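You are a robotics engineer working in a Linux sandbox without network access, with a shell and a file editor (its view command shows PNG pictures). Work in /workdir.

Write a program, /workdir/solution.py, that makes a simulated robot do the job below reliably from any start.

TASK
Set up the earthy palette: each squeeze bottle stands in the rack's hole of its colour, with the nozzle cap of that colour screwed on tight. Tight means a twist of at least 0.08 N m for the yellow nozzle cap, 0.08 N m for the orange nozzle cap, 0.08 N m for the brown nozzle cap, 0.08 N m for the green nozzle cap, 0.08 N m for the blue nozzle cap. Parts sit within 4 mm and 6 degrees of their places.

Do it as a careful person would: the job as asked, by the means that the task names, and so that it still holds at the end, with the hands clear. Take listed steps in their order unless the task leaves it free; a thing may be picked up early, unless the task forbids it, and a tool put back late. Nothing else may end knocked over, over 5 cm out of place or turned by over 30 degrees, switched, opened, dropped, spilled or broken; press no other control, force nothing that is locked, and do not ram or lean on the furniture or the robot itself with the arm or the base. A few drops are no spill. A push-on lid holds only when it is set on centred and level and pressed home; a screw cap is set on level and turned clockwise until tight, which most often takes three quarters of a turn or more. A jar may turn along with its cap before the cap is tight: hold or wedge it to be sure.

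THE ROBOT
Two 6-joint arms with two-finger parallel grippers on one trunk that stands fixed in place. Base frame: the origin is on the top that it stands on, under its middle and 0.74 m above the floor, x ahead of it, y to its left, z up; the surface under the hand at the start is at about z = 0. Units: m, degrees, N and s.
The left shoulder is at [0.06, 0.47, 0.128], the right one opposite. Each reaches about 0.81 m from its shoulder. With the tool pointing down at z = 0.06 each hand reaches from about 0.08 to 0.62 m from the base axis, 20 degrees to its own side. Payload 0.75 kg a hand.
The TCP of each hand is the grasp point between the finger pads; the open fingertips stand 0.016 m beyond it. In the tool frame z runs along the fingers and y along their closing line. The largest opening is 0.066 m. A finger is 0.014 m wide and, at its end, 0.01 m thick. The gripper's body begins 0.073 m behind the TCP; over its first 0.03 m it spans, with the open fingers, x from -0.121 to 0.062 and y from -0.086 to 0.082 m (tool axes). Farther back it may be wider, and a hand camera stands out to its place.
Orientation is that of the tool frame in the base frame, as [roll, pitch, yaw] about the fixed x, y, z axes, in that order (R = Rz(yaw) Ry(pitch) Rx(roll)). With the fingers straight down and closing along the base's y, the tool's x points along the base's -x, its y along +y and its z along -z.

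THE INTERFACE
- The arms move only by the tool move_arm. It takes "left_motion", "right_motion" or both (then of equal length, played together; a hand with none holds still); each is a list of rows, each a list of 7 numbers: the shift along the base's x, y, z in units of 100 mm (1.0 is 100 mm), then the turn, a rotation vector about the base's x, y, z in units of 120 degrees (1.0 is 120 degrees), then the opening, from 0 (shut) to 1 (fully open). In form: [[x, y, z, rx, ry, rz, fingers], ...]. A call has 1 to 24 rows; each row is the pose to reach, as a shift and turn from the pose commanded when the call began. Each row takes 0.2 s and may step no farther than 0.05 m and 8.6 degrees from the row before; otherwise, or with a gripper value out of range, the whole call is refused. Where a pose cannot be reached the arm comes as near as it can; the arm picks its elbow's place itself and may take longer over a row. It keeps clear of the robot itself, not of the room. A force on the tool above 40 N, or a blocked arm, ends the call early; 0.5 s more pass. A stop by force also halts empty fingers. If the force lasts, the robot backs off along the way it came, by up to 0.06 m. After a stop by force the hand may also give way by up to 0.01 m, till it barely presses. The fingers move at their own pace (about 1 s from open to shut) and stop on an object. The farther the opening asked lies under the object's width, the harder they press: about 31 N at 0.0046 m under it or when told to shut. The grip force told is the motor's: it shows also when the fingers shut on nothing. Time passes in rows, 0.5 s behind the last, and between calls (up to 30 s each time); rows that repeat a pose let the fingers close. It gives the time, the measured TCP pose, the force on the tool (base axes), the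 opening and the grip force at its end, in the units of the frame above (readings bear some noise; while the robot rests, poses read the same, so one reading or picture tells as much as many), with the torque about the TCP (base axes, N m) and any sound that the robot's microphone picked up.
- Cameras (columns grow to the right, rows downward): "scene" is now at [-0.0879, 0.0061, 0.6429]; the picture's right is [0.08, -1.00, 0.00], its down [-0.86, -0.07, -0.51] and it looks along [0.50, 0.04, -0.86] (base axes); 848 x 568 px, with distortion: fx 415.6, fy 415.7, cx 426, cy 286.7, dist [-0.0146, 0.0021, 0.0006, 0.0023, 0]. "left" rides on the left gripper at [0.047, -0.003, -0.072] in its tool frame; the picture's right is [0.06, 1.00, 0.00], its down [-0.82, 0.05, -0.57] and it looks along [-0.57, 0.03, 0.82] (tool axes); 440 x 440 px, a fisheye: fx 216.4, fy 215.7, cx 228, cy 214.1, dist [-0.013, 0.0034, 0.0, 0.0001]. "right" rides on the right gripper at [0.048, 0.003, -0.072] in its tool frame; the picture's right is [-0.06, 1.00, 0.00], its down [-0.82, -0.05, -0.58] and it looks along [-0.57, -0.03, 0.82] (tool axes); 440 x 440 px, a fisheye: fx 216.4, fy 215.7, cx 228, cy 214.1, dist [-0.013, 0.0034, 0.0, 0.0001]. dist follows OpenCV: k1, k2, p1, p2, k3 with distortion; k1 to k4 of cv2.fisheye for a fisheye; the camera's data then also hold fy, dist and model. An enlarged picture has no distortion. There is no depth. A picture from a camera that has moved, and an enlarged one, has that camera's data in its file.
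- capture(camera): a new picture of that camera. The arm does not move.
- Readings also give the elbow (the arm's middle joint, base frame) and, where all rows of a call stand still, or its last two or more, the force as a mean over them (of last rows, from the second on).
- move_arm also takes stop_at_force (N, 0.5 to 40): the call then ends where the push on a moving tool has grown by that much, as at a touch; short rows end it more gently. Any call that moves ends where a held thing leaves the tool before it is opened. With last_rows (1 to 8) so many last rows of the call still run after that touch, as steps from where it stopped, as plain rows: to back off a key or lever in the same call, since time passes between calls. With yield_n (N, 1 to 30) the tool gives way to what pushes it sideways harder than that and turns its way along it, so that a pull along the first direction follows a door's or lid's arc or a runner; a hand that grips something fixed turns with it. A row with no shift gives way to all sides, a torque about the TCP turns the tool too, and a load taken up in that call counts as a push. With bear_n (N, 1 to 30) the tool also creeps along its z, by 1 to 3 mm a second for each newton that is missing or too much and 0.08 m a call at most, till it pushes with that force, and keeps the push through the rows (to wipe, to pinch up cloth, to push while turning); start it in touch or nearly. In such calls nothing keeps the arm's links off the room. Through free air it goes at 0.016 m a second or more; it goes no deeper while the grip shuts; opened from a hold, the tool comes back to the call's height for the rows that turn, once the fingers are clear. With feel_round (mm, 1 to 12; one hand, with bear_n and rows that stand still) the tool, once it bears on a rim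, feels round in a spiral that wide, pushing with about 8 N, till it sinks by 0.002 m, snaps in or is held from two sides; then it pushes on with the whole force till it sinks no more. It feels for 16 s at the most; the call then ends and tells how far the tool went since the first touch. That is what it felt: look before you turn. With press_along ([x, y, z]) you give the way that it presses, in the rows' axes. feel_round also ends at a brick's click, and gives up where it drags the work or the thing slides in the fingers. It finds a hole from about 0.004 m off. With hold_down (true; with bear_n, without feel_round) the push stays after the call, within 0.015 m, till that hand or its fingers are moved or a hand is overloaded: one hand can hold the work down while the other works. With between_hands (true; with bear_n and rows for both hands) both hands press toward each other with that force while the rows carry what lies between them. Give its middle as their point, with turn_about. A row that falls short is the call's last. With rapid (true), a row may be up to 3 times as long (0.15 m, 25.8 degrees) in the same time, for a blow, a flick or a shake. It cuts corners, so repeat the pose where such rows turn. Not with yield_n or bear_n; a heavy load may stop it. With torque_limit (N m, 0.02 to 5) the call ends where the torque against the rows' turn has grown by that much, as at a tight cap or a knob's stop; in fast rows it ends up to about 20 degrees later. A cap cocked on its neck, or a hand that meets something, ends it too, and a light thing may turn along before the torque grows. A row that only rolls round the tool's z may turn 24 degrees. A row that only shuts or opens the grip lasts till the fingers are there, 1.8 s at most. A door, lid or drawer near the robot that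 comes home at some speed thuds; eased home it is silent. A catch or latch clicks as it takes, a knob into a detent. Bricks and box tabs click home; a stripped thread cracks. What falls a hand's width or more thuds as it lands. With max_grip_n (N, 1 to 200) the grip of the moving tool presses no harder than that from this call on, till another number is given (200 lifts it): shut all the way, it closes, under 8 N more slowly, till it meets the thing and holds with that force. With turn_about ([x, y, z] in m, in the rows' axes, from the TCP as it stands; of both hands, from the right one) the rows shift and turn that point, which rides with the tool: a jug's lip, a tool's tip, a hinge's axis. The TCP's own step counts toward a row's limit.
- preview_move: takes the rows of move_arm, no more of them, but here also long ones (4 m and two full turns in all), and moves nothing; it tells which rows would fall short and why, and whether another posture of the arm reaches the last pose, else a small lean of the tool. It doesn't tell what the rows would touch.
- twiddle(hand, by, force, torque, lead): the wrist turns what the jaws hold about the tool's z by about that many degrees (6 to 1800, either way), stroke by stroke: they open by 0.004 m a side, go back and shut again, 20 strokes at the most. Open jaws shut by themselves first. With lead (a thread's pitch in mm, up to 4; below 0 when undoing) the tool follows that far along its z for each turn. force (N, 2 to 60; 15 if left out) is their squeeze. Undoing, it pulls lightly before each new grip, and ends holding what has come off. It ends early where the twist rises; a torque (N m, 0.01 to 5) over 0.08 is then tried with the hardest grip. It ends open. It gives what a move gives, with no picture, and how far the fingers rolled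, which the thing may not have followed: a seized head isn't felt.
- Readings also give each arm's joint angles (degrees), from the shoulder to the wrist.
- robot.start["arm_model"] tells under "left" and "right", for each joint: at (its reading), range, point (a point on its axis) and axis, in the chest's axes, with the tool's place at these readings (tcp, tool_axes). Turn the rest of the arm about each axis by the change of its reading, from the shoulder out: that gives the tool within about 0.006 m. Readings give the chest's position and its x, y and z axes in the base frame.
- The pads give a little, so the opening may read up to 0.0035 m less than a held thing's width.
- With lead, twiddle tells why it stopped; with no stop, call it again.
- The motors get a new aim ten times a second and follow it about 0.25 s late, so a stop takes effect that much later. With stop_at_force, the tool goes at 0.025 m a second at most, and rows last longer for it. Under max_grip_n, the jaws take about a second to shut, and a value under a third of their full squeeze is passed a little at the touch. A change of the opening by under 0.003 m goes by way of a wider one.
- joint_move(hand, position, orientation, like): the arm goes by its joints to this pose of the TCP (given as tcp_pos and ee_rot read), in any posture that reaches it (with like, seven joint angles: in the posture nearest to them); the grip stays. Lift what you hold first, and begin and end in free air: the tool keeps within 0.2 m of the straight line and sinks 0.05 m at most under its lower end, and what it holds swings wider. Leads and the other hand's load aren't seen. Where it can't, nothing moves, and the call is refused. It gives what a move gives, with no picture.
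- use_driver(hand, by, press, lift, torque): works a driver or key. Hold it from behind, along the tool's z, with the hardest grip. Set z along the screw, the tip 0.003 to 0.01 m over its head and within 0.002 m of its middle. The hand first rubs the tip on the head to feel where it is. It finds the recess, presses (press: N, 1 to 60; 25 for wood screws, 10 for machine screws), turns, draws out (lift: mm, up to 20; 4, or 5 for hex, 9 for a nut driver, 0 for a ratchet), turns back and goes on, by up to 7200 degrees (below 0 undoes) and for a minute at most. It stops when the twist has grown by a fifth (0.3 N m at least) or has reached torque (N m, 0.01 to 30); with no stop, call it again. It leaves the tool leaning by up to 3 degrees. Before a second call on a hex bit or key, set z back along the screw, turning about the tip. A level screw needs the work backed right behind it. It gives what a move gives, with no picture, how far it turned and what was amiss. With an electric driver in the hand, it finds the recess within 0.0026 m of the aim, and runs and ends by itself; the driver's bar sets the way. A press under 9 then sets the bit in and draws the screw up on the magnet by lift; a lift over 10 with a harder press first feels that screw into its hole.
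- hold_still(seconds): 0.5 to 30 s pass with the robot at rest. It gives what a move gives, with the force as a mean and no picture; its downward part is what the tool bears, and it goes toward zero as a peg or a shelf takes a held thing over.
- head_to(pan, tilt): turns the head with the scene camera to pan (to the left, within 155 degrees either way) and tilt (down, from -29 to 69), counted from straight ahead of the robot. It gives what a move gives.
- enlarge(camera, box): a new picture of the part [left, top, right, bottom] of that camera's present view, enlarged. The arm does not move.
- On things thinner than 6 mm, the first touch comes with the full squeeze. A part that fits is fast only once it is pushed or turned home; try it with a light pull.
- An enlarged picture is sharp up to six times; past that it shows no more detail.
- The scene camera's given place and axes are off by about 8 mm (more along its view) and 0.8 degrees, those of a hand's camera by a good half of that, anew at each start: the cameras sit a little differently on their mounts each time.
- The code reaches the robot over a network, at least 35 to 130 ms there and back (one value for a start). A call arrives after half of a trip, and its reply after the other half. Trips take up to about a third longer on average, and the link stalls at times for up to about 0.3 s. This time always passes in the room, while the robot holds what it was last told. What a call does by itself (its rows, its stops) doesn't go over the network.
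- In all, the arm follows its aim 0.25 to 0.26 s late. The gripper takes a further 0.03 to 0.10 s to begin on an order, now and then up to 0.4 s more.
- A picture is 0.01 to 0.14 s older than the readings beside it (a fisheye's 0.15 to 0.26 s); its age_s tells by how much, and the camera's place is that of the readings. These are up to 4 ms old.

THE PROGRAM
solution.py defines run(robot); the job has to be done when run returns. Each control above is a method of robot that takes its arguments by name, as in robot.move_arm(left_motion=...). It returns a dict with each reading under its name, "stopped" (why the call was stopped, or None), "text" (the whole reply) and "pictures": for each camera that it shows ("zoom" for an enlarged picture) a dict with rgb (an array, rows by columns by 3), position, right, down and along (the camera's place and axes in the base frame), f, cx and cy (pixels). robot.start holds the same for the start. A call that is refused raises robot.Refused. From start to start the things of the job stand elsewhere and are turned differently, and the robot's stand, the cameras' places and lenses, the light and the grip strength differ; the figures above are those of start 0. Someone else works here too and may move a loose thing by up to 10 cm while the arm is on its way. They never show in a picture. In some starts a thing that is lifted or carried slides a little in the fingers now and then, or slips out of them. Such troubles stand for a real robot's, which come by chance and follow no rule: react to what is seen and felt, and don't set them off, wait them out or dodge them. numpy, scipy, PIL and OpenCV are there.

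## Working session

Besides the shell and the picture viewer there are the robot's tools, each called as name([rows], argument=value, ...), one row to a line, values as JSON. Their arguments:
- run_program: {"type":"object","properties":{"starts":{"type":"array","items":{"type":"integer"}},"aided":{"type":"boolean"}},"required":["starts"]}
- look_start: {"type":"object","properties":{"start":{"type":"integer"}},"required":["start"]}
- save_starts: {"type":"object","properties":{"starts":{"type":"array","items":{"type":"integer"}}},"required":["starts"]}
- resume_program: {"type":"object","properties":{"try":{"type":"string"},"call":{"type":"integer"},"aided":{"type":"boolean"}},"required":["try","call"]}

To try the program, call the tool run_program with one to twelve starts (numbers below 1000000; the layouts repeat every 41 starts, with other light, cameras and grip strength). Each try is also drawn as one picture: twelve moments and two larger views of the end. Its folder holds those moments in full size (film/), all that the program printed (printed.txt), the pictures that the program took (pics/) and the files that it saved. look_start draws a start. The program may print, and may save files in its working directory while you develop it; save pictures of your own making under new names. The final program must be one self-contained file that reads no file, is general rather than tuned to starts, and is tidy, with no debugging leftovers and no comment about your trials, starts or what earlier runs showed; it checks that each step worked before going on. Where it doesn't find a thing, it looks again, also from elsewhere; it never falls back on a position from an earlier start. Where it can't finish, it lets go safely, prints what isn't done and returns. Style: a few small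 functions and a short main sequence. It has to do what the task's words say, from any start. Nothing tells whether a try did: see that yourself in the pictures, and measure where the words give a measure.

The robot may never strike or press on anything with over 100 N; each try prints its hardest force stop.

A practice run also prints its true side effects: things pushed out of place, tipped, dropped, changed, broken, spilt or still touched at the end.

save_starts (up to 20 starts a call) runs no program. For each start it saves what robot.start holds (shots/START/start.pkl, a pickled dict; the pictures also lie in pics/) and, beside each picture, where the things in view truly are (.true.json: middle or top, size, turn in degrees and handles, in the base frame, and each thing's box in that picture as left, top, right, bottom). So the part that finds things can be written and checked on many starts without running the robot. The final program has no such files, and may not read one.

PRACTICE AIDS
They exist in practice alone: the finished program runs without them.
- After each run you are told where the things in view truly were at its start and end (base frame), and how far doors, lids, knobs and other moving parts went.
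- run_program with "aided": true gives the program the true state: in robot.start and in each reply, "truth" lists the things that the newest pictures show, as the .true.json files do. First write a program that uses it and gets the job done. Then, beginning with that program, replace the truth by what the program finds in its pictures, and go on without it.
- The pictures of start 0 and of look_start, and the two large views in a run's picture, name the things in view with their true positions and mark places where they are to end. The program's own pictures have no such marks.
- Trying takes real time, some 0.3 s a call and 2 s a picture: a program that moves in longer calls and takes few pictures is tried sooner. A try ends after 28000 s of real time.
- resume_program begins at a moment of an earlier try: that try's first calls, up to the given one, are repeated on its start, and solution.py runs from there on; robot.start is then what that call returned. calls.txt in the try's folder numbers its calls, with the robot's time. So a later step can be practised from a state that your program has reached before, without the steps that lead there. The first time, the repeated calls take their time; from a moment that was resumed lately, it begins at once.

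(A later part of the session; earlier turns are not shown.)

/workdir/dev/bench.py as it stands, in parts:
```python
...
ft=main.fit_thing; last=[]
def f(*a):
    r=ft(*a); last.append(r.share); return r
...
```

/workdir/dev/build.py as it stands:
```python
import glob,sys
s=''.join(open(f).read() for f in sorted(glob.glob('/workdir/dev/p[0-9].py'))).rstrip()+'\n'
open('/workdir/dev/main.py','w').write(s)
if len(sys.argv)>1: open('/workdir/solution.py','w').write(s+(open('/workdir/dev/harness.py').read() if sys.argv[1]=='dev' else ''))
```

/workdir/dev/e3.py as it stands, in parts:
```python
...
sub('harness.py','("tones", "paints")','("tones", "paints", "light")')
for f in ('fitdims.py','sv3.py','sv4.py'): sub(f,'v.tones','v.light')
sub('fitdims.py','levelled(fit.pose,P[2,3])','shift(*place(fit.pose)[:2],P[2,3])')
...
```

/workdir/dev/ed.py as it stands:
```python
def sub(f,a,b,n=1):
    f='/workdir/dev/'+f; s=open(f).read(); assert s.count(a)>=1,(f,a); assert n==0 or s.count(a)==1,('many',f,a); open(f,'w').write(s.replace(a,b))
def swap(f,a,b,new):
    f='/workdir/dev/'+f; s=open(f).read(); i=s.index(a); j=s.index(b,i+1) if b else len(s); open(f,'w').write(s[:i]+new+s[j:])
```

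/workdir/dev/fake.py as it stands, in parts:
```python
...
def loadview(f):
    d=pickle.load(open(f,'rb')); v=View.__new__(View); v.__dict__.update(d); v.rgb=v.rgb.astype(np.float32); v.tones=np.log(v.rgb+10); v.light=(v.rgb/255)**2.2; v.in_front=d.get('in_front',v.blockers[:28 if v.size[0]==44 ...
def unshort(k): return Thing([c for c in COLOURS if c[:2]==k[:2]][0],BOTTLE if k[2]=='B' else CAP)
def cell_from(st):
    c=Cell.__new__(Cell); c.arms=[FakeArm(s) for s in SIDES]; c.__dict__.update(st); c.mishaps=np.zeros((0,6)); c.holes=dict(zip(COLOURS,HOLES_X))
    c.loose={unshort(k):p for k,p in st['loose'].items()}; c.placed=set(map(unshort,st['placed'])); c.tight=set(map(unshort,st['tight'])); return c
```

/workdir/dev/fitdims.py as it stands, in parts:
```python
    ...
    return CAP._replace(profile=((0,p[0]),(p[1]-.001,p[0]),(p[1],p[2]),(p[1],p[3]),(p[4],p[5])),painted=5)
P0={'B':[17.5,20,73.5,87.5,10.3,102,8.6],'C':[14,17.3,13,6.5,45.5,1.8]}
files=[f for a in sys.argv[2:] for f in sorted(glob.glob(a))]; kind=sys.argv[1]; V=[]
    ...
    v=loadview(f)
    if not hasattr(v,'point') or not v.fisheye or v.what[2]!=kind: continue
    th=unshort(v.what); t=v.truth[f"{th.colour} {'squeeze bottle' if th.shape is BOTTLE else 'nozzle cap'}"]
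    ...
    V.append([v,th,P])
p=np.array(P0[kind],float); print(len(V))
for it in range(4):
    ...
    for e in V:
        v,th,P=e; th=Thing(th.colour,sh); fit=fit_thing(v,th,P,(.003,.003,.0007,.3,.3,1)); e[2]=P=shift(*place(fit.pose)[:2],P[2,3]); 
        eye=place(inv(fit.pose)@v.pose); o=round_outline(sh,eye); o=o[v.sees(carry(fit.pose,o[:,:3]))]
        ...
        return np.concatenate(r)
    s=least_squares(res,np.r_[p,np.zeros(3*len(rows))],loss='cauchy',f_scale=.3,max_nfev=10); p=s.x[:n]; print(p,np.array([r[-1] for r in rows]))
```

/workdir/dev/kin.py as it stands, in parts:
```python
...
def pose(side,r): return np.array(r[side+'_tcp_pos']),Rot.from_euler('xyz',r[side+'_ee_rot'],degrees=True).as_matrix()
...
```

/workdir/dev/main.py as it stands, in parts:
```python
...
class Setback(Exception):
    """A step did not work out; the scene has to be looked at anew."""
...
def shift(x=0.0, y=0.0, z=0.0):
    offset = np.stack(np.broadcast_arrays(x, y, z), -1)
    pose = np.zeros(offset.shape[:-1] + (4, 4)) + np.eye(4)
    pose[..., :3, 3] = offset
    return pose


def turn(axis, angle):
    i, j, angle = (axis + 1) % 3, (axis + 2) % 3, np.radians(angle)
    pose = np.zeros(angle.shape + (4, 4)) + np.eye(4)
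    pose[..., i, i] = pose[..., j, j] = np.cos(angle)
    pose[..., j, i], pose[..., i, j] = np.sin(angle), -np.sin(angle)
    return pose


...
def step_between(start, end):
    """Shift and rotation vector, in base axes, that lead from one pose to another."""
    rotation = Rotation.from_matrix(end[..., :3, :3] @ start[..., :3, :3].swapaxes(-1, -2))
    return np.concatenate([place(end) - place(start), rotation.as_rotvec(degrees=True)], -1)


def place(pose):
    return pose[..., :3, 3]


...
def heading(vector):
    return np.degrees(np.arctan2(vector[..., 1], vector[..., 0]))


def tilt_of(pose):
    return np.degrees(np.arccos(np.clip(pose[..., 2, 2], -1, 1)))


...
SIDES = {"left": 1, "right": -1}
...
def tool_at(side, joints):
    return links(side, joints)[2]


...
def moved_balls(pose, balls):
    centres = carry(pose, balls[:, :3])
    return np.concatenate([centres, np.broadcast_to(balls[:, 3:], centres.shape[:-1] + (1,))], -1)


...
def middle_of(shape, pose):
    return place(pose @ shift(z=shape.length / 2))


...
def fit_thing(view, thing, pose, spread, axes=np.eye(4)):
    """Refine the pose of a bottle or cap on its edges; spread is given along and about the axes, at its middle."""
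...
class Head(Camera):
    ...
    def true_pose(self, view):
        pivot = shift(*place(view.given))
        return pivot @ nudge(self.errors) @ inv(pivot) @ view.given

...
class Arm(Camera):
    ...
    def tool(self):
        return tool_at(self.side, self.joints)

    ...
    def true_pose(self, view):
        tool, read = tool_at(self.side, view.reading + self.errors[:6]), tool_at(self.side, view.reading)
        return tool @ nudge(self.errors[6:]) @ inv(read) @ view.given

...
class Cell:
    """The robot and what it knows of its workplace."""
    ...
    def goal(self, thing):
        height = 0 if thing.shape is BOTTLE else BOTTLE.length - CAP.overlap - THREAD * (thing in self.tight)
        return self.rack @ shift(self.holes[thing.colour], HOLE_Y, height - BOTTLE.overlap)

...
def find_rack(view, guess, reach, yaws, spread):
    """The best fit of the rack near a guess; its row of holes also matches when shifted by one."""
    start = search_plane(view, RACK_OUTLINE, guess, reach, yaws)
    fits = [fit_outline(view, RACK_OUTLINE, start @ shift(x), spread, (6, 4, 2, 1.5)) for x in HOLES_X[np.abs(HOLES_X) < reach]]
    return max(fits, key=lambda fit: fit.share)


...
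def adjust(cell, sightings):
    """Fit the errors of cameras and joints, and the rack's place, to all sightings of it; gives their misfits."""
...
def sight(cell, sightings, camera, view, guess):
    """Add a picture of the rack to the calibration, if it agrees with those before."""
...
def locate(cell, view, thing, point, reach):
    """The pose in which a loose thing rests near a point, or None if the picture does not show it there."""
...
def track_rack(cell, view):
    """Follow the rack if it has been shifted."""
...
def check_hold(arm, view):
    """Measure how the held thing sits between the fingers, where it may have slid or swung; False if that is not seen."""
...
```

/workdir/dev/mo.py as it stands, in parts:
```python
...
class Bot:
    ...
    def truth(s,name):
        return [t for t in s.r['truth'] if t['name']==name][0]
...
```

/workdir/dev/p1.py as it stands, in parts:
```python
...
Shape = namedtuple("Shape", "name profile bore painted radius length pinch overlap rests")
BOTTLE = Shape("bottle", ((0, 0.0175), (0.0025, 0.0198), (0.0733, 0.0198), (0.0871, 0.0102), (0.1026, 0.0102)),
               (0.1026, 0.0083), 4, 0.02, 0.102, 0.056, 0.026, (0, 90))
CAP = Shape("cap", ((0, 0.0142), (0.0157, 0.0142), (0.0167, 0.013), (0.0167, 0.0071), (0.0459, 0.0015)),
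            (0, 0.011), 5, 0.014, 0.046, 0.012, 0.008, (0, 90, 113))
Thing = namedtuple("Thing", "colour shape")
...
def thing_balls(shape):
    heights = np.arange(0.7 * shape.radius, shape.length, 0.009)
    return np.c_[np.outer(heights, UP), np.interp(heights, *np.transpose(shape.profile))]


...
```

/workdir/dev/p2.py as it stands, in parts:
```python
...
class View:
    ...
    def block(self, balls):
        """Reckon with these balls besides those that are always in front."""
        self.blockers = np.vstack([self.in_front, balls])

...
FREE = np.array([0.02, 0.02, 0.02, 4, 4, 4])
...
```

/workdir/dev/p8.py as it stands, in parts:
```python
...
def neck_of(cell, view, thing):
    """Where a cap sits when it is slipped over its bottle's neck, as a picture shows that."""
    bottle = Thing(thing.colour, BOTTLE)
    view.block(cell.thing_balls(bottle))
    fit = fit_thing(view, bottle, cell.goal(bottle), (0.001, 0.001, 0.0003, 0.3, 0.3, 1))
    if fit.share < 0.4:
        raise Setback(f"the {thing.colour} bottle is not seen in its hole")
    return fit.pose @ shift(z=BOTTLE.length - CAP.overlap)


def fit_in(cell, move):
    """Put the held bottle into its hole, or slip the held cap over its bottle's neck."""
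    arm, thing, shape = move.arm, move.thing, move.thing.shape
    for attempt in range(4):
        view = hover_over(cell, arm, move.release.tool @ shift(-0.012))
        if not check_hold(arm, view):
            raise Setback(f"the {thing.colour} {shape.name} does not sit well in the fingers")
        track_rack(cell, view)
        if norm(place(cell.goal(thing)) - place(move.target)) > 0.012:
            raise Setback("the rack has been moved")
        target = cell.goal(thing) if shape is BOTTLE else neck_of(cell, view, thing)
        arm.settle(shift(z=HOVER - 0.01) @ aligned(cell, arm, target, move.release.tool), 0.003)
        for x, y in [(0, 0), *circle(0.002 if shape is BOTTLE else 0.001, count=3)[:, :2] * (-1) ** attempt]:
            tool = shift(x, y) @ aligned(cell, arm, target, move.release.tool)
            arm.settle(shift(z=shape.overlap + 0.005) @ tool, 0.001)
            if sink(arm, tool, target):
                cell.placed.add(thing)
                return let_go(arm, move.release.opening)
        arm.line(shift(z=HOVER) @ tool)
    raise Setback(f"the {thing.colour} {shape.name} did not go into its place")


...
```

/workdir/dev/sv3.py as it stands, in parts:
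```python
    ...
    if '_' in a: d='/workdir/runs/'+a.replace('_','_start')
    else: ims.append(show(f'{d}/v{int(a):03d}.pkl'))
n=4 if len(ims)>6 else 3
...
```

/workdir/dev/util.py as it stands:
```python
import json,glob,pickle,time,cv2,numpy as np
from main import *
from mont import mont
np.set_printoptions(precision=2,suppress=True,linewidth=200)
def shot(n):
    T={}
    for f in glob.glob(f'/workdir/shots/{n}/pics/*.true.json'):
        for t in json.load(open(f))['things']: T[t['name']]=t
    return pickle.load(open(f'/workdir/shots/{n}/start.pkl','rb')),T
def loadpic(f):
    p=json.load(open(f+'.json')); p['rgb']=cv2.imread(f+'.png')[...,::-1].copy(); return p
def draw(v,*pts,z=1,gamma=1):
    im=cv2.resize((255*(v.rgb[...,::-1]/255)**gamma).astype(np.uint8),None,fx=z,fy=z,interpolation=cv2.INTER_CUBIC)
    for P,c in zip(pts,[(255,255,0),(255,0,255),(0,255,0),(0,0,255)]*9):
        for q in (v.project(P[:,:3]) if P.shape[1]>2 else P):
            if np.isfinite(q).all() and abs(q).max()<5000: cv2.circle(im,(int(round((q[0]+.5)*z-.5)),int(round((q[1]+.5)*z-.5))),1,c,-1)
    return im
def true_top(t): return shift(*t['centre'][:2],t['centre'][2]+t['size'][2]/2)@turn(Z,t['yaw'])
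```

```bash
cd /workdir/dev; python - <<'EOF'
from ed import *
swap('fitdims.py',"    if not hasattr(v,'point')","p=np.array(P0",'''    if not v.fisheye or not hasattr(v,'what') or v.what[2]!=kind: continue
    th=unshort(v.what); c=cell_from(v.cell)
    if hasattr(v,'hold'): P=v.tool@v.hold; v.blockers=v.in_front[:28]
    elif hasattr(v,'point'):
        c.loose.pop(th,None); P=locate(c,v,th,v.point,v.reach)
    else: continue
    if P is not None: V.append([v,th,P])
''')
sub('fitdims.py',"(.003,.003,.0007,.3,.3,1)); e[2]=P=shift(*place(fit.pose)[:2],P[2,3]); ","(.003,.003,.001,.5,.5,1)); \n        if fit.share<.55: continue")
sub('fitdims.py',"np.array([r[-1] for r in rows])","len(rows),np.mean([r[-1] for r in rows])")
sub('fitdims.py',"'B':[17.5,20,73.5,87.5,10.3,102,8.6],'C':[14,17.3,13,6.5,45.5,1.8]","'B':[17.5,19.9,73.5,87.2,10.3,102,8.5],'C':[14.1,17,13,7,46,1.6]")
EOF
OMP_NUM_THREADS=1 python fitdims.py B '/workdir/runs/032_*/v*.pkl' | cut -c1-200 &  OMP_NUM_THREADS=1 python fitdims.py C '/workdir/runs/032_*/v*.pkl' | cut -c1-200; wait
```

```text
72
[ 17.12  19.92  73.32  87.05  10.26 102.03   8.52] 64 0.6811723453305922
[ 16.69  19.91  73.26  86.99  10.24 102.07   8.52] 66 0.6877703438078705
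[ 16.81  19.92  73.24  86.91  10.22 102.1    8.52] 65 0.6902694892852126
[ 16.74  19.92  73.26  86.87  10.21 102.13   8.52] 67 0.6913647296448265
Still running in the background as job /tmp/bash_jobs.1000/8069a2dce44a (pid 2104).
```

```bash
sleep 100; cat /tmp/bash_jobs.1000/8069a2dce44a/stdout; tail -4 /workdir/dev/t6.out; ps aux --sort=-%cpu | head -5 | cut -c1-150
```

```text
72
[ 17.12  19.92  73.32  87.05  10.26 102.03   8.52] 64 0.6811723453305922
[ 16.69  19.91  73.26  86.99  10.24 102.07   8.52] 66 0.6877703438078705
[ 16.81  19.92  73.24  86.91  10.22 102.1    8.52] 65 0.6902694892852126
[ 16.74  19.92  73.26  86.87  10.21 102.13   8.52] 67 0.6913647296448265
92
[14.14 16.97 12.81  6.97 45.56  1.75] 91 0.7543313481131565
[14.17 16.96 12.76  6.96 45.5   1.77] 90 0.7667187436294476
[14.19 16.97 12.54  6.97 45.51  1.77] 88 0.7763563990860842
[14.21 16.98 12.54  6.97 45.51  1.78] 89 0.7766130688038734
26 54s far 0.534 14 orC>:9 brC>:5 grC>:9 blC>:4  
27 32s far 0.511 11 yeC>:5  
28 47s far 0.491 13 yeB>:4 brC>:6 blC>:5  
29 37s far 0.532 12 grC>:5 blC>:5  
USER       PID %CPU %MEM    VSZ   RSS TTY      STAT START   TIME COMMAND
root       411  0.5  0.0      0     0 ?        I    15:46   0:27 [kdamond.0]
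root         1  0.5  0.3  67188 12648 ?        S<Ll 15:45   0:27 /process_api --firecracker-init --addr 0.0.0.0:2024 --max-ws-buffer-size 32768 --bloc
root       766  0.0  0.0   5544  1108 ?        Sl   15:47   0:01 line_io_tools/binary_backend --uid 1000 --gid 1000 --startup-timeout 60 --env {"AWS_C
```

```bash
cd /workdir/dev; python - <<'EOF'
from ed import *
sub('p1.py','((0, 0.0175), (0.0025, 0.0198), (0.0733, 0.0198), (0.0871, 0.0102), (0.1026, 0.0102)),\n               (0.1026, 0.0083)','((0, 0.017), (0.0025, 0.0199), (0.0733, 0.0199), (0.0869, 0.0102), (0.1021, 0.0102)),\n               (0.1021, 0.0085)')
sub('p1.py','((0, 0.0142), (0.0157, 0.0142), (0.0167, 0.013), (0.0167, 0.0071), (0.0459, 0.0015))','((0, 0.0142), (0.016, 0.0142), (0.017, 0.0126), (0.017, 0.007), (0.0455, 0.0018))')
EOF
python build.py
cat > t17.py <<'EOF'
from sv4 import *
R=[]
for d in sorted(glob.glob('/workdir/runs/032_*')):
    for p in sorted(glob.glob(d+'/v*.pkl')):
        v=loadview(p)
        if not hasattr(v,'prior'): continue
        c=cell_from(v.cell); th=unshort(v.what)
        class A: held=th; tool=v.tool; hold=v.prior; width=2*th.shape.radius
        v.blockers=v.in_front; fits=[]; ft=main.fit_thing
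        main.fit_thing=lambda *a:(fits.append(ft(*a)),fits[-1])[1]; main.check_hold(A,v); main.fit_thing=ft
        out='%s %s %s pinch %s ax %s'%(p[14:-4],v.what,np.round([f.share for f in fits],2),(place(A.hold@shift(z=th.shape.pinch))*1000).round(1),((A.hold[:3,2]-v.prior[:3,2])*57.3).round(0))
        P=v.tool@A.hold
        if th.shape is CAP and norm(place(P)[:2]-place(c.goal(th))[:2])<.04 and place(P)[2]>.15:
            b=Thing(th.colour,BOTTLE); track_rack(c,v); v.block(c.thing_balls(b)); fit=fit_thing(v,b,c.goal(b),(0.001,0.001,0.0003,0.3,0.3,1))
            tb=v.truth[th.colour+' squeeze bottle']; tc=v.truth[th.colour+' nozzle cap']
            e=((middle_of(CAP,P)-middle_of(BOTTLE,fit.pose))-(np.array(tc['centre'])-tb['centre']))*1000; R.append(e); out+=' neck %.2f %s'%(fit.share,e.round(1))
        if 'neck' in out or max(f.share for f in fits)<.55 or fits[0].share<max(f.share for f in fits)-.05: print(out)
print(np.mean(R,0),np.std(R,0))
EOF
OMP_NUM_THREADS=1 python t17.py > /tmp/t17.txt & OMP_NUM_THREADS=1 python bench.py 031_start25 031_start26 032 030_start5; wait; cat /tmp/t17.txt
```

```text
ok 205 [0.5  0.56 0.65 0.77 0.89 0.93]
none 3 [0.   0.01 0.03 0.16 0.28 0.31]
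ok 031_start26/v034 yeC H 0.54 1
ok 032_start4/v031 yeB H 0.50 2
miss 032_start4/v070 blC H 0.00 2
miss 032_start4/v072 blC H 0.00 3
0.88 s each
032_start1/v029 yeB [0.53 0.28 0.28 0.63] pinch [0.4 0.3 6.8] ax [-0.  0.  0.]
032_start1/v031 blB [0.59 0.27 0.28 0.65] pinch [0.6 0.7 5.8] ax [-1. -0.  1.]
032_start1/v033 grB [0.49 0.46 0.33 0.44] pinch [-1.6  1.4 10.1] ax [ 1. -1. -0.]
032_start1/v036 grB [0.55 0.52 0.28 0.54] pinch [2.8 0.  9.8] ax [-0.  0.  0.]
032_start1/v040 blC [0.77 0.18 0.17 0.75] pinch [-2.8  1.2  5.8] ax [-0. -0.  0.] neck 0.71 [-0.1 -1.2  0.7]
032_start1/v043 grC [0.8  0.75 0.82 0.8 ] pinch [2.  1.3 7.6] ax [-0. -0.  0.] neck 0.68 [-0.3 -0.6  0.6]
032_start1/v046 brC [0.83 0.83 0.22 0.82] pinch [-0.   1.3  5.8] ax [-0. -0.  0.] neck 0.80 [-0.1 -0.5  0.6]
032_start1/v051 yeC [0.71 0.66 0.24 0.74] pinch [1.2 1.5 6.8] ax [-1.  1.  0.] neck 0.62 [ 1.  -0.   0.2]
032_start1/v056 orC [0.7  0.68 0.31 0.72] pinch [-0.9  1.   7.2] ax [-0.  0.  0.] neck 0.61 [ 1.1 -1.2  0.7]
032_start11/v029 blB [0.42 0.75 0.74 0.7 ] pinch [ 5.3  2.6 12.1] ax [ 1.  0. -0.]
032_start11/v035 blC [0.83 0.83 0.64 0.89] pinch [-0.7  2.1  8.3] ax [-1. -0.  0.] neck 0.76 [ 1.4 -0.9  0.4]
032_start11/v038 brC [0.81 0.82 0.82 0.77] pinch [-1.4  2.2 10.2] ax [-1. -0.  0.] neck 0.76 [ 0.  -0.1  0.8]
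032_start11/v041 grC [0.81 0.87 0.87 0.84] pinch [ 0.1  2.6 10. ] ax [-1. -1.  0.] neck 0.73 [ 0.2 -0.   0.4]
032_start11/v046 orC [0.76 0.8  0.18 0.74] pinch [-1.1 -0.8  8.8] ax [-0. -0.  0.] neck 0.45 [-2.1  0.3 -0.3]
032_start11/v049 orC [0.71 0.62 0.24 0.8 ] pinch [-1.4 -1.4  9.2] ax [ 0. -0.  0.] neck 0.29 [-2.1 -0.4 -0.8]
032_start11/v052 orC [0.81 0.84 0.28 0.79] pinch [-0.5 -1.1  7.4] ax [-0. -0.  0.] neck 0.20 [-1.9 -1.2 -1. ]
032_start11/v055 orC [0.79 0.71 0.22 0.74] pinch [-0.7 -1.3  7.7] ax [-0. -1.  0.] neck 0.41 [-2.2 -1.1 -1.3]
032_start11/v058 orC [0.79 0.74 0.81 0.62] pinch [-0.7 -1.5 10.4] ax [-0. -0.  0.] neck 0.40 [-1.9  0.7 -1.4]
032_start11/v061 orC [0.74 0.78 0.24 0.81] pinch [ 0.3 -1.1  7.7] ax [-0. -0.  0.] neck 0.44 [-2.3 -0.7 -0.8]
032_start11/v064 orC [0.69 0.73 0.68 0.74] pinch [-0.3 -1.3  7.6] ax [-0. -0.  0.] neck 0.37 [-1.7  1.2 -1.6]
032_start11/v067 orC [0.84 0.84 0.23 0.77] pinch [-0.6 -0.9  7.6] ax [-0. -0.  0.] neck 0.41 [-2.  -1.1 -0.9]
032_start15/v025 yeB [0.52 0.39 0.33 0.58] pinch [-0.3 -0.8  5.8] ax [0. 0. 0.]
032_start15/v027 orB [0.4  0.67 0.59 0.62] pinch [-0.3 -0.7 14.3] ax [-1.  0.  0.]
032_start15/v036 grC [0.74 0.79 0.76 0.74] pinch [-0.1  1.3 10.4] ax [-0. -1.  0.] neck 0.69 [ 0.8 -0.3 -0.4]
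032_start15/v037 grC [0.6  0.57 0.71 0.55] pinch [ 2.3  1.5 13.2] ax [4. 1. 0.]
032_start15/v040 blC [0.72 0.72 0.72 0.86] pinch [-1.   1.4 10.8] ax [-1. -0.  0.] neck 0.69 [ 0.6  0.8 -1. ]
032_start15/v043 brC [0.74 0.76 0.42 0.78] pinch [-1.8  1.5  7.3] ax [-0. -0.  0.] neck 0.68 [-0.2  0.2 -0.4]
032_start15/v048 yeC [0.81 0.83 0.28 0.85] pinch [-0.7 -0.   4.5] ax [-0.  0.  0.] neck 0.63 [ 0.4 -0.5  0.8]
032_start15/v051 orC [0.75 0.21 0.25 0.84] pinch [-3.7  2.   8.3] ax [-0. -0.  0.]
032_start15/v053 orC [0.84 0.38 0.27 0.89] pinch [-0.5 -0.5  3.9] ax [-0. -0.  0.] neck 0.73 [ 0.5 -0.4  1.5]
032_start20/v037 blC [0.85 0.81 0.2  0.83] pinch [-1.5 -1.7  7.4] ax [-1. -0.  0.] neck 0.76 [ 0.7 -0.   0.6]
032_start20/v040 brC [0.77 0.72 0.27 0.81] pinch [-0.8 -1.2  5.9] ax [ 0. -0.  0.] neck 0.76 [ 0.8 -0.1  0.6]
032_start20/v045 yeC [0.83 0.85 0.83 0.85] pinch [0.8 0.5 7.7] ax [-0. -0.  0.] neck 0.70 [0.4 0.7 0.4]
032_start20/v048 orC [0.85 0.8  0.9  0.81] pinch [-1.3 -0.   6.3] ax [ 0. -1.  0.]
032_start20/v051 orC [0.83 0.83 0.38 0.83] pinch [ 0.4 -1.2  6.1] ax [-1.  0.  0.] neck 0.67 [ 0.9 -0.4  0.5]
032_start20/v057 grC [0.82 0.86 0.63 0.86] pinch [ 2.  -1.4  6.7] ax [-1. -0.  0.] neck 0.73 [ 0.6 -0.1  0.7]
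032_start4/v026 grB [0.39 0.42 0.32 0.48] pinch [-1.1  0.1  3.6] ax [ 1. -0.  0.]
032_start4/v042 orB [0.53 0.36 0.24 0.53] pinch [-0.  -1.2  5.7] ax [-0. -0.  0.]
032_start4/v046 brB [0.49 0.36 0.44 0.47] pinch [-0.5  0.5  5.2] ax [ 1. -0. -0.]
032_start4/v047 brB [0.48 0.39 0.39 0.4 ] pinch [1.  0.5 5. ] ax [-1.  0.  0.]
032_start4/v049 brB [0.42 0.65 0.56 0.69] pinch [-0.1  0.8  9.7] ax [ 3.  0. -1.]
032_start4/v053 brC [0.76 0.74 0.21 0.85] pinch [-1.2 -1.3  7. ] ax [-0. -0.  0.] neck 0.75 [0.6 0.2 1.3]
032_start4/v057 orC [0.82 0.29 0.28 0.76] pinch [-2.5 -1.3  7.1] ax [ 0. -0.  0.] neck 0.71 [ 1.  -0.3  0.6]
032_start4/v060 grC [0.67 0.72 0.2  0.74] pinch [-0.6 -0.7  7.5] ax [-0. -0.  0.] neck 0.65 [ 1.2 -0.5  1.6]
032_start4/v066 yeC [0.91 0.83 0.31 0.91] pinch [-0.2 -0.5  4.6] ax [-0. -0.  0.] neck 0.63 [ 1.4 -0.3  0.8]
032_start4/v075 blC [0.83 0.83 0.83 0.83] pinch [0.6 0.5 7.8] ax [-0. -0.  0.] neck 0.74 [-0.4 -1.1  0.6]
[-0.12 -0.29  0.15] [1.22 0.61 0.86]
```

```bash
cd /workdir/dev; OMP_NUM_THREADS=1 python sv4.py 032_11 46 49 52 55 61 38
```

```text
46 0.45294117647058824 [-1.53 -0.56 -1.41] 172
49 0.29069767441860467 [-2.17 -0.27 -2.12] 171
52 0.19767441860465115 [-1.81 -1.96 -1.99] 172
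55 0.4127906976744186 [-1.   -1.89 -2.85] 172
61 0.4444444444444444 [-0.93 -1.25 -2.43] 171
38 0.7640449438202247 [0.08 0.01 0.45] 178
```

View /workdir/pics/a.png

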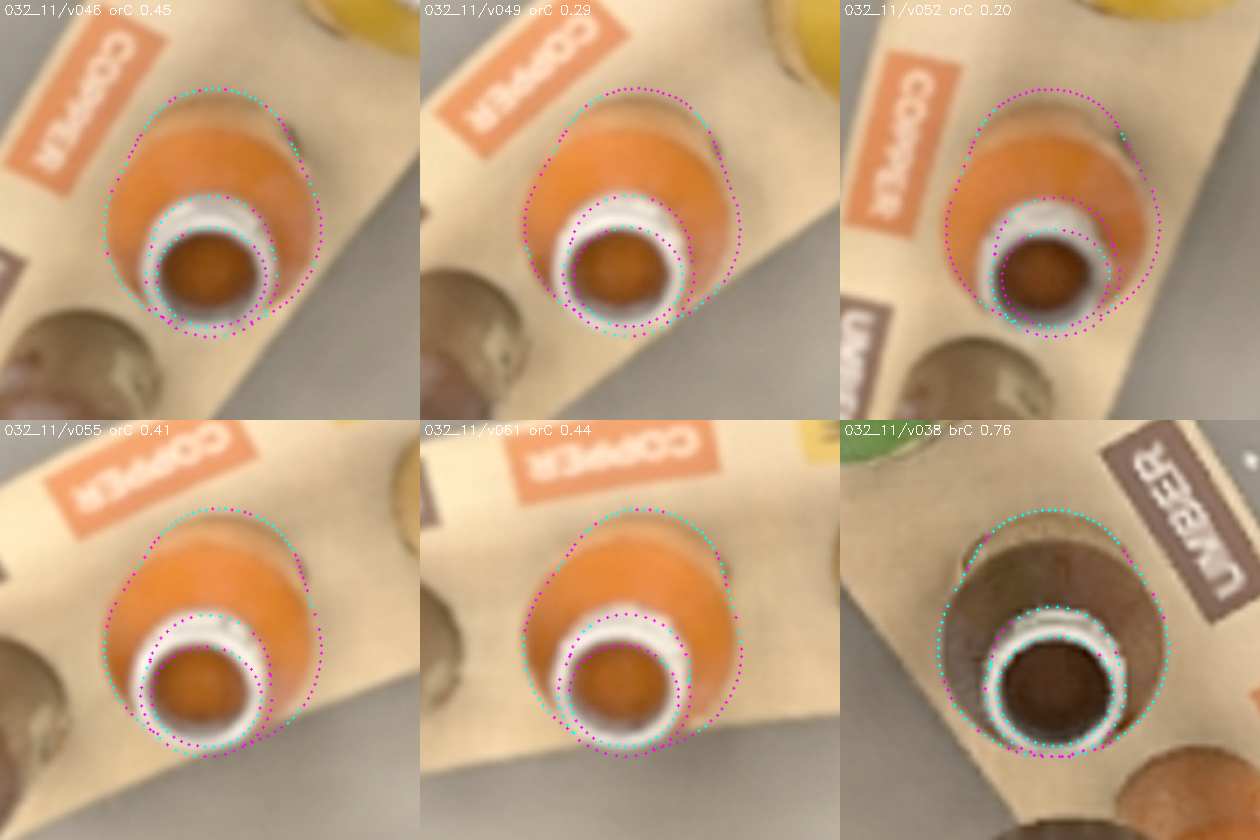

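```bash
cd /workdir/dev; cat > t18.py <<'EOF'
from fake import *
import sys,main
def mk(cls,side=None):
    o=cls.__new__(cls); o.errors=np.zeros(len(cls.DOUBT)); o.side=o.name=side; return o
def recal(V):
    T=V[0].truth; tr=true_top(T['paint bottle rack'])
    cal=[v for v in V if not hasattr(v,'what')]; cal=[v for k,v in enumerate(cal) if all(v.rgb.sum()!=u.rgb.sum() for u in cal[:k])]
    c=Cell.__new__(Cell); c.head=mk(Head); c.arms=[mk(Arm,s) for s in SIDES]; S=[]; seen=set()
    c.cam=lambda v: c.head if v.reading is None else min(c.arms,key=lambda a:norm(place(tool_at(a.side,v.reading)@shift(.047,0,-.072))-place(v.given)))
    for v in cal:
        cam=c.cam(v); v.pose=cam.true_pose(v)
        if cam is c.head: g=find_rack(v,tr,.04,range(-4,5,2),FREE).pose; c.rack=shift(*place(g)[:2],.048)@turn(Z,heading(g[:3,0]))
        else: g=c.rack if cam in seen else find_rack(v,c.rack,.035,range(-8,9,2),FREE).pose
        if sight(c,S,cam,v,g): seen.add(cam)
    print('  min share %.2f'%min(s[2].share for s in S),len(S),'misfits',adjust(c,S).round(1),'rack',(step_between(tr,c.rack)*[1e3,1e3,1e3,1,1,1])[[0,1,5]])
    return c,tr
if __name__=='__main__':
  A=[]
  for d in sorted(sum((glob.glob('/workdir/runs/'+a+'*') for a in sys.argv[1:]),[])):
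    V=[loadview(p) for p in sorted(glob.glob(d+'/v*.pkl'))]; print(d[14:]); c,tr=recal(V); E=[]; F=tr@inv(c.rack)
    for v in V:
        if not hasattr(v,'prior'): continue
        th=unshort(v.what); t=v.truth[f"{th.colour} {'squeeze bottle' if th.shape is BOTTLE else 'nozzle cap'}"]; cam=c.cam(v); D=cam.true_pose(v)@inv(v.pose); v.pose=D@v.pose
        class H: held=th; tool=D@v.tool; hold=v.prior; width=2*th.shape.radius
        v.in_front=v.blockers=moved_balls(D,v.in_front); main.check_hold(H,v); P=H.tool@H.hold
        E.append((middle_of(th.shape,F@P)-t['centre'])*1000); cc=cell_from(v.cell)
        if th.shape is CAP and norm(place(P)[:2]-place(cc.goal(th))[:2])<.04 and place(P)[2]>.15:
            cc.rack=c.rack; b=Thing(th.colour,BOTTLE); track_rack(cc,v); v.block(cc.thing_balls(b)); tb=v.truth[th.colour+' squeeze bottle']; row=[]
            for tl in (.3,1.5):
                fit=fit_thing(v,b,cc.goal(b),(0.0015,0.0015,0.0003,tl,tl,1)); e=((middle_of(CAP,P)-place(fit.pose@shift(z=.1))+[0,0,.049])-(np.array(t['centre'])-tb['centre']))*1000; row+=[fit.share,*e[:2],tilt_of(fit.pose)]
            A.append(row); print('     ',v.what,np.round(row,1),tb['tilt'])
    print('  hold err mean',np.mean(E,0),'sd',np.std(E,0))
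  print(np.mean(A,0),np.std(A,0))
EOF
OMP_NUM_THREADS=1 python t18.py 032_start11 032_start4 > /tmp/a.txt & OMP_NUM_THREADS=1 python t18.py 032_start15 032_start2; wait; cat /tmp/a.txt
```

```text
032_start15
  min share 0.84 13 misfits [0.3 0.5 1.1 0.9 1.1 1.1 1.  0.3 0.3 0.4 0.8 1.  1.2] rack [-1.   -3.34  0.1 ]
      grC [ 0.8  0.5 -0.1  0.1  0.7  0.5 -0.1  0.2] 0
      blC [0.7 0.4 0.8 0.3 0.8 0.4 0.8 0.5] 0
      brC [ 0.8 -0.3  0.1  0.4  0.7 -0.3  0.1  0.6] 0
      yeC [ 0.6  0.4 -0.2  0.   0.7  0.4 -0.2  0. ] 0
      orC [ 0.8  0.5 -0.3  0.4  0.8  0.5 -0.4  0.4] 0
  hold err mean [0.67 0.05 0.22] sd [0.96 0.41 0.49]
032_start20
  min share 0.87 13 misfits [0.3 0.5 0.8 1.  1.  0.8 0.7 1.3 1.4 0.8 0.5 0.7 1.4] rack [ 2.34 -0.56 -0.45]
      blC [ 0.8  0.6 -0.2  0.1  0.7  0.6 -0.1  0.2] 0
      brC [ 0.7  0.5 -0.8  0.6  0.8  0.5 -0.8  0.8] 0
      yeC [0.7 0.3 0.5 0.4 0.6 0.4 0.5 1.7] 0
      orC [0.6 1.1 0.1 0.8 0.7 1.1 0.2 1.2] 0
      grC [0.8 0.5 0.1 0.4 0.7 0.5 0.1 0.6] 0
  hold err mean [ 0.43 -0.69  0.34] sd [0.42 0.72 0.37]
[0.73 0.44 0.01 0.34 0.71 0.45 0.   0.6 ] [0.05 0.32 0.41 0.23 0.05 0.32 0.41 0.47]
032_start11
  min share 0.79 13 misfits [0.5 2.  2.1 2.1 1.2 2.  0.9 0.7 0.6 0.7 0.5 0.7 0.5] rack [ 1.75 -5.44 -1.09]
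      blC [ 0.7  1.3 -1.   0.2  0.8  1.3 -1.   0.3] 0
      brC [ 0.7 -0.1 -0.2  0.2  0.8 -0.1 -0.2  0.4] 0
      grC [ 0.8  0.4 -0.2  0.2  0.7  0.4 -0.1  0.4] 0
      orC [ 0.7 -1.   0.5  0.8  0.6 -1.   0.4  1.7] 0
      orC [ 0.6 -1.   0.7  0.8  0.7 -0.9  0.8  1.6] 0
      orC [ 0.4 -0.3  0.   0.3  0.5 -0.   0.1  1.6] 0
      orC [ 0.6 -0.7 -0.5  0.8  0.7 -0.6 -0.4  1.5] 0
      orC [ 0.5 -0.8  0.6  0.3  0.5 -0.7  0.6  1.4] 0
      orC [ 0.5 -2.1 -0.4  0.3  0.7 -0.4 -0.1  1.3] 0
      orC [ 0.5 -0.6  0.7  0.1  0.6 -0.6  0.7  1. ] 0
      orC [ 0.7 -0.7 -0.4  0.4  0.7 -0.6 -0.3  1.2] 0
  hold err mean [-0.26 -0.01  0.2 ] sd [0.99 0.49 0.57]
032_start4
  min share 0.84 13 misfits [0.8 0.9 1.  0.7 0.6 0.6 0.5 1.1 1.6 0.8 1.3 1.8 1.3] rack [-2.19  0.1   0.01]
      brC [ 0.7  0.6 -0.2  0.3  0.7  0.6 -0.2  0.4] 0
      orC [ 0.7  1.1 -0.6  0.2  0.7  1.1 -0.6  0.2] 0
      grC [ 0.7  1.3 -0.4  0.4  0.7  1.3 -0.4  0.5] 0
      yeC [ 0.6  1.6 -0.4  0.2  0.6  1.6 -0.3  0.4] 0
      blC [ 0.8 -0.2 -1.1  0.4  0.7 -0.2 -1.1  0.4] 0
  hold err mean [ 1.27 -0.34  0.3 ] sd [0.99 0.9  0.64]
[ 0.64 -0.09 -0.16  0.38  0.67  0.06 -0.14  0.9 ] [0.1  1.   0.54 0.22 0.09 0.82 0.52 0.54]
```

```bash
cd /workdir/dev; python - <<'EOF'
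from ed import *
swap('p8.py','''    fit = fit_thing(view, bottle, cell.goal(bottle)''','def fit_in','''    fit = fit_thing(view, bottle, cell.goal(bottle), (0.0015, 0.0015, 0.0003, 1.5, 1.5, 1))
    if fit.share < 0.35:
        raise Setback(f"the {thing.colour} bottle is not seen in its hole")
    return shift(*place(fit.pose @ shift(z=BOTTLE.length - CAP.overlap)))


''')
EOF
cd ../runs; for s in 15 20 4 1; do echo == $s; grep -B3 -A2 "SETBACK" 032_start$s/log.txt | grep -v spin | cut -c1-170; done; grep -h SHORT 032_*/log.txt | cut -c1-260
```

```text
== 15
 265 MOVE grB left cost 7.5 home lean 0 tilts [20. 20.] real 291
 271   locate grB [1.2 2.  0.4] tilt 0/0 v032
 274 SHORT ["left hand out of reach, approached as far as the arm can: row 2 (row 2: the arm would meet the robot's body; short by 0.005 m and 0.0 degrees)"]
 274 SETBACK the left arm was stopped: out of reach
 274 RECOVER
 282 MOVE grB left cost 7.5 home lean 0 tilts [20. 20.] real 304
== 20
 773 MOVE grC right cost 6.6 [ 370. -270.   14.] lean 0 tilts [10. 10.] real 683
 781   locate grC [-1.5 -0.4  1.1] tilt 0/0 v053
 784 SHORT ["right hand out of reach, approached as far as the arm can: row 4 (row 4: the arm would meet the robot's body; short by 0.011 m and 0.0 degrees)"]
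 784 SETBACK the right arm was stopped: out of reach
 784 RECOVER
 790 MOVE grC right cost 6.7 [ 355. -270.   14.] lean 0 tilts [20. 20.] real 700
== 4
 155    sink True [ 0.4 -0.3 -0.5] 
 162 MOVE blB left cost 2.8 home lean 0 tilts [20. 20.] real 203
 166   locate blB [-2.1 -1.2  1.5] tilt 0/0 v027
 174 SETBACK the left arm was stopped: stopped in row 6 (left hand): the held thing left the tool; the commanded pose is now the measured one
 174 RECOVER
 180   locate blB [-3.2 -3.5  0.8] tilt 0/0 v028
--
 207    sink True [ 0.2 -0.1 -0.4] 
 213 MOVE yeB right cost 2.9 home lean 0 tilts [20. 20.] real 250
 220   locate yeB [ 0.   0.7 -0.6] tilt 0/0 v031
 230 SETBACK the right arm was stopped: stopped in row 6 (right hand): the held thing left the tool; the commanded pose is now the measured one
 230 RECOVER
 239   locate yeB [-1.1 -1.7 -0.2] tilt 0/0 v032
--
 308    sink False [ 0.5  0.4 24.7] 
 313    hold [ 1.7 -2.5 -1.4] tilt 0/2 pinch [-1.8  0.2  8.6] [-31.3   0.1 -48. ] True v039
 313    sink False [ 0.4 -0.3 27.1] 
 317 SETBACK something is in the way of the left hand
 317 RECOVER
 325 MOVE orB left cost 3.8 [ 175. -105.   14.] lean 0 tilts [-1. 30.] real 362
--
 446    sink False [-0.1 -1.5 26. ] 
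 454    hold [-0.7  0.2 -0.4] tilt 1/1 pinch [2.3 0.5 5. ] [-11.9   0.  -56. ] True v048
 454    sink False [-0.1  0.  23. ] 
 458 SETBACK something is in the way of the left hand
 458 RECOVER
 465 MOVE brB left cost 3.5 [160. -30.  14.] lean 0 tilts [-1. 10.] real 486
--
 914    hold [ 3.  -1.7  1. ] tilt 1/1 pinch [-3.3 -0.7  7.4] [ -0.6  -0.2 -57.3] True v069
 927 MOVE blC left cost 2.6 home lean 0 tilts [0. 0.] real 870
 933   locate blC NONE v070
 933 SETBACK the blue cap is no longer there
 933 RECOVER
 942   locate blC [ 0.2 -1.6  0.1] tilt 0/0 v071
 942 MOVE blC left cost 2.6 home lean 0 tilts [0. 0.] real 884
 949   locate blC NONE v072
 949 SETBACK the blue cap is no longer there
 949 RECOVER
 958   locate blC [ 0.2 -1.6  0.1] tilt 0/0 v073
== 1
 176    sink True [-0.3  1.   0.9] 
 183 MOVE yeB left cost 2.6 home lean 0 tilts [10. 10.] real 210
 190   locate yeB [ 2.  -0.  -0.2] tilt 0/0 v026
 197 SETBACK the left arm was stopped: stopped in row 6 (left hand): the held thing left the tool; the commanded pose is now the measured one
 197 RECOVER
 205   locate yeB [-0.1 -0.5 -0.3] tilt 0/0 v027
 274 SHORT ["left hand out of reach, approached as far as the arm can: row 2 (row 2: the arm would meet the robot's body; short by 0.005 m and 0.0 degrees)"]
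 784 SHORT ["right hand out of reach, approached as far as the arm can: row 4 (row 4: the arm would meet the robot's body; short by 0.011 m and 0.0 degrees)"]
```

```bash
cd /workdir/runs; sed -n '/ 2[67][0-9] MOVE orB/,/ 51[0-9] /p' 032_start4/log.txt | cut -c1-150 | head -50; awk '$2>296 && $2<320' 032_start4/trace.txt | cut -c1-170
```

```text
 276 MOVE orB left cost 3.3 home lean 0 tilts [30. 30.] real 302
 281   locate orB [-0.4 -0.5 -0.3] tilt 0/0 v035
 291    hold [ 1.5 -2.6 -0.7] tilt 1/1 pinch [-2.   0.4  8.1] [-28.7   0.1 -49.6] True v036
 301    hold [ 1.9 -2.9 -0.3] tilt 1/0 pinch [-2.3  0.4  8.2] [-30.1   0.3 -48.8] True v037
 301    sink False [-1.2 -1.1 25.6] 
 308    hold [ 1.9 -2.8 -1.3] tilt 0/2 pinch [-2.9  0.5  8.6] [-30.4   0.3 -48.6] True v038
 308    sink False [ 0.5  0.4 24.7] 
 313    hold [ 1.7 -2.5 -1.4] tilt 0/2 pinch [-1.8  0.2  8.6] [-31.3   0.1 -48. ] True v039
 313    sink False [ 0.4 -0.3 27.1] 
 317 SETBACK something is in the way of the left hand
 317 RECOVER
 325 MOVE orB left cost 3.8 [ 175. -105.   14.] lean 0 tilts [-1. 30.] real 362
 335    hold [-0.1 -3.9 -1.4] tilt 5/4 pinch [-2.   0.2 10.8] [-31.    0.2 -48.2] True v040
 352 MOVE orB right cost 2.2 home lean 0 tilts [0. 0.] real 383
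 357   locate orB [ 2.1 -0.3 -1.5] tilt 0/0 v041
 366    hold [ 2.4  1.2 -0.9] tilt 1/1 pinch [-0.6 -1.3  6.4] [ -0.7  -0.2 -57.3] True v042
 374    sink True [ 0.3  0.9 -0.5] 
 381 MOVE brB left cost 9.1 [400. 240.  14.] lean 0 tilts [31.5 60. ] real 413
 393   locate brB [-4.8  0.4 -0.8] tilt 90/90 v043
 411    hold [-1.3  0.5 -0.6] tilt 0/0 pinch [ 1.  -0.   5.9] [ 49.6   0.  -28.7] True v044
 424 MOVE brB left cost 2.5 home lean 0 tilts [10. 10.] real 441
 427   locate brB [ 0.  -1.4 -1.2] tilt 0/0 v045
 437    hold [ 1.1 -0.7 -0.5] tilt 0/1 pinch [-0.1  0.3  5.9] [ -9.3  -0.1 -56.5] True v046
 446    hold [ 0.5 -0.2 -1.1] tilt 1/1 pinch [1.6 0.8 5.7] [-10.8  -0.6 -56.3] True v047
 446    sink False [-0.1 -1.5 26. ] 
 454    hold [-0.7  0.2 -0.4] tilt 1/1 pinch [2.3 0.5 5. ] [-11.9   0.  -56. ] True v048
 454    sink False [-0.1  0.  23. ] 
 458 SETBACK something is in the way of the left hand
 458 RECOVER
 465 MOVE brB left cost 3.5 [160. -30.  14.] lean 0 tilts [-1. 10.] real 486
 474    hold [ 0.3 -2.1 -0.6] tilt 2/1 pinch [-0.5  0.8 10.6] [ -9.4   0.4 -56.5] True v049
 489 MOVE brB right cost 2.3 home lean 0 tilts [0. 0.] real 504
 495   locate brB [ 1.5  0.3 -2.5] tilt 0/0 v050
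 505    hold [1.1 0.1 0.1] tilt 0/0 pinch [ 0.9 -0.7  5.7] [  0.   -0.1 -57.3] True v051
 516    sink True [0.  1.  1.1] 
150 296.9 l 2 [ 278.7 -104.   142. ] q [70.7 33.4 62.8 -6.1 53.4  3.2] F [-1.0, -0.5, -11.3] T [-0.3, -0.12, -0.09] w 38.6 
151 298.3 l 4 [ 281.9 -105.2  124.7] q [70.5 33.7 66.  -6.8 48.8  4.1] F [2.2, -4.5, 5.5] T [0.33, 0.21, 0.03] w 38.6 
152 299.2 l 2 [ 281.1 -105.   118.3] q [70.6 34.1 66.5 -6.5 48.4  3.7] F [0.9, 1.7, 3.7] T [0.04, -0.11, 0.0] w 38.6 
153 300.1 l 1 [ 279.1 -103.1  114.3] q [70.7 34.1 66.9 -6.5 48.5  3.7] F [-2.1, 7.8, -0.2] T [-0.34, -0.02, -0.07] w 38.6 
154 301.0 l 2 [ 278.6 -105.7  110.5] q [70.8 34.4 67.4 -6.8 47.2  4. ] F [1.2, -3.9, 5.2] T [0.3, 0.2, 0.07] w 38.6 
156 304.2 l 3 [ 281.4 -105.3  111. ] q [70.6 34.1 68.2 -7.1 46.   4. ] F [8.6, -25.9, -0.4] T [0.33, 0.13, 0.02] w 38.6 
157 305.2 l 2 [ 281.2 -104.8  112.5] q [70.6 33.8 68.3 -7.2 45.9  4. ] F [6.6, -19.4, -4.3] T [-0.14, 0.03, 0.0] w 38.6 
158 305.9 l 1 [ 282.2 -103.7  115.5] q [70.6 33.4 68.7 -7.7 45.8  4.6] F [9.5, -25.9, -0.6] T [0.33, 0.22, 0.0] w 38.6 
159 307.3 l 4 [ 281.9 -103.5  109.4] q [70.6 33.4 70.  -7.8 44.   4.6] F [2.4, -8.7, 3.5] T [0.42, 0.03, 0.04] w 38.6 
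160 308.2 l 2 [ 281.9 -103.8  109.5] q [70.6 33.5 69.8 -7.7 44.1  4.6] F [-7.6, 21.5, -4.4] T [-0.3, -0.14, -0.06] w 38.6 
162 311.4 l 3 [ 277.7 -101.8  115.8] q [70.9 32.4 70.4 -7.7 44.5  4.7] F [9.4, -23.3, -2.2] T [-0.33, -0.03, -0.02] w 38.6 
163 312.8 l 4 [ 278.3 -102.1  111.9] q [70.9 32.4 71.4 -8.2 43.1  5.3] F [3.1, -6.0, 5.6] T [0.36, 0.18, 0.06] w 38.6 
165 315.8 l 2 [ 277.6 -105.4  116.9] q [71.1 32.5 70.5 -8.3 43.4  5.3] F [-6.7, 18.2, -5.8] T [-0.29, -0.18, -0.05] w 38.6 
166 316.6 l 1 [ 278.1 -106.1  119.5] q [71.1 32.5 70.  -8.3 43.7  5.5] F [-6.6, 21.1, -4.0] T [-0.32, 0.0, -0.06] w 38.6 
167 317.4 l 1 [ 278.6 -107.4  120.8] q [71.1 32.5 70.  -8.4 43.3  5.6] F [0.7, -6.9, 4.6] T [0.37, 0.04, 0.08] w 38.6 
168 319.3 l 7 [ 279.2 -106.6  185.5] q [71.  30.9 60.  -6.9 55.2  3.1] F [-0.5, -0.4, -11.7] T [-0.27, -0.19, 0.0] w 38.6 
```

```bash
cd /workdir/dev; python build.py; cat > sv5.py <<'EOF'
from fake import *
import sys
ims=[]
PAL=np.uint8([(0,220,255),(0,120,255),(40,60,110),(0,180,0),(255,60,0),(128,128,128),(150,200,230),(0,0,0)])
for a in sys.argv[1:]:
    if '_' in a: d='/workdir/runs/'+a.replace('_','_start')
    else:
        v=loadview(f'{d}/v{int(a):03d}.pkl'); print(v.grey); ims.append(np.vstack([cv2.resize(draw(v,gamma=.8),(440,440)),cv2.resize(PAL[v.paints],(440,440))]))
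cv2.imwrite('/workdir/pics/a.png',np.hstack(ims))
EOF
python sv5.py 032_4 70 39 48
```

```text
[172.23 153.03 132.2 ]
[172.23 153.03 132.2 ]
[172.23 153.03 132.2 ]
```

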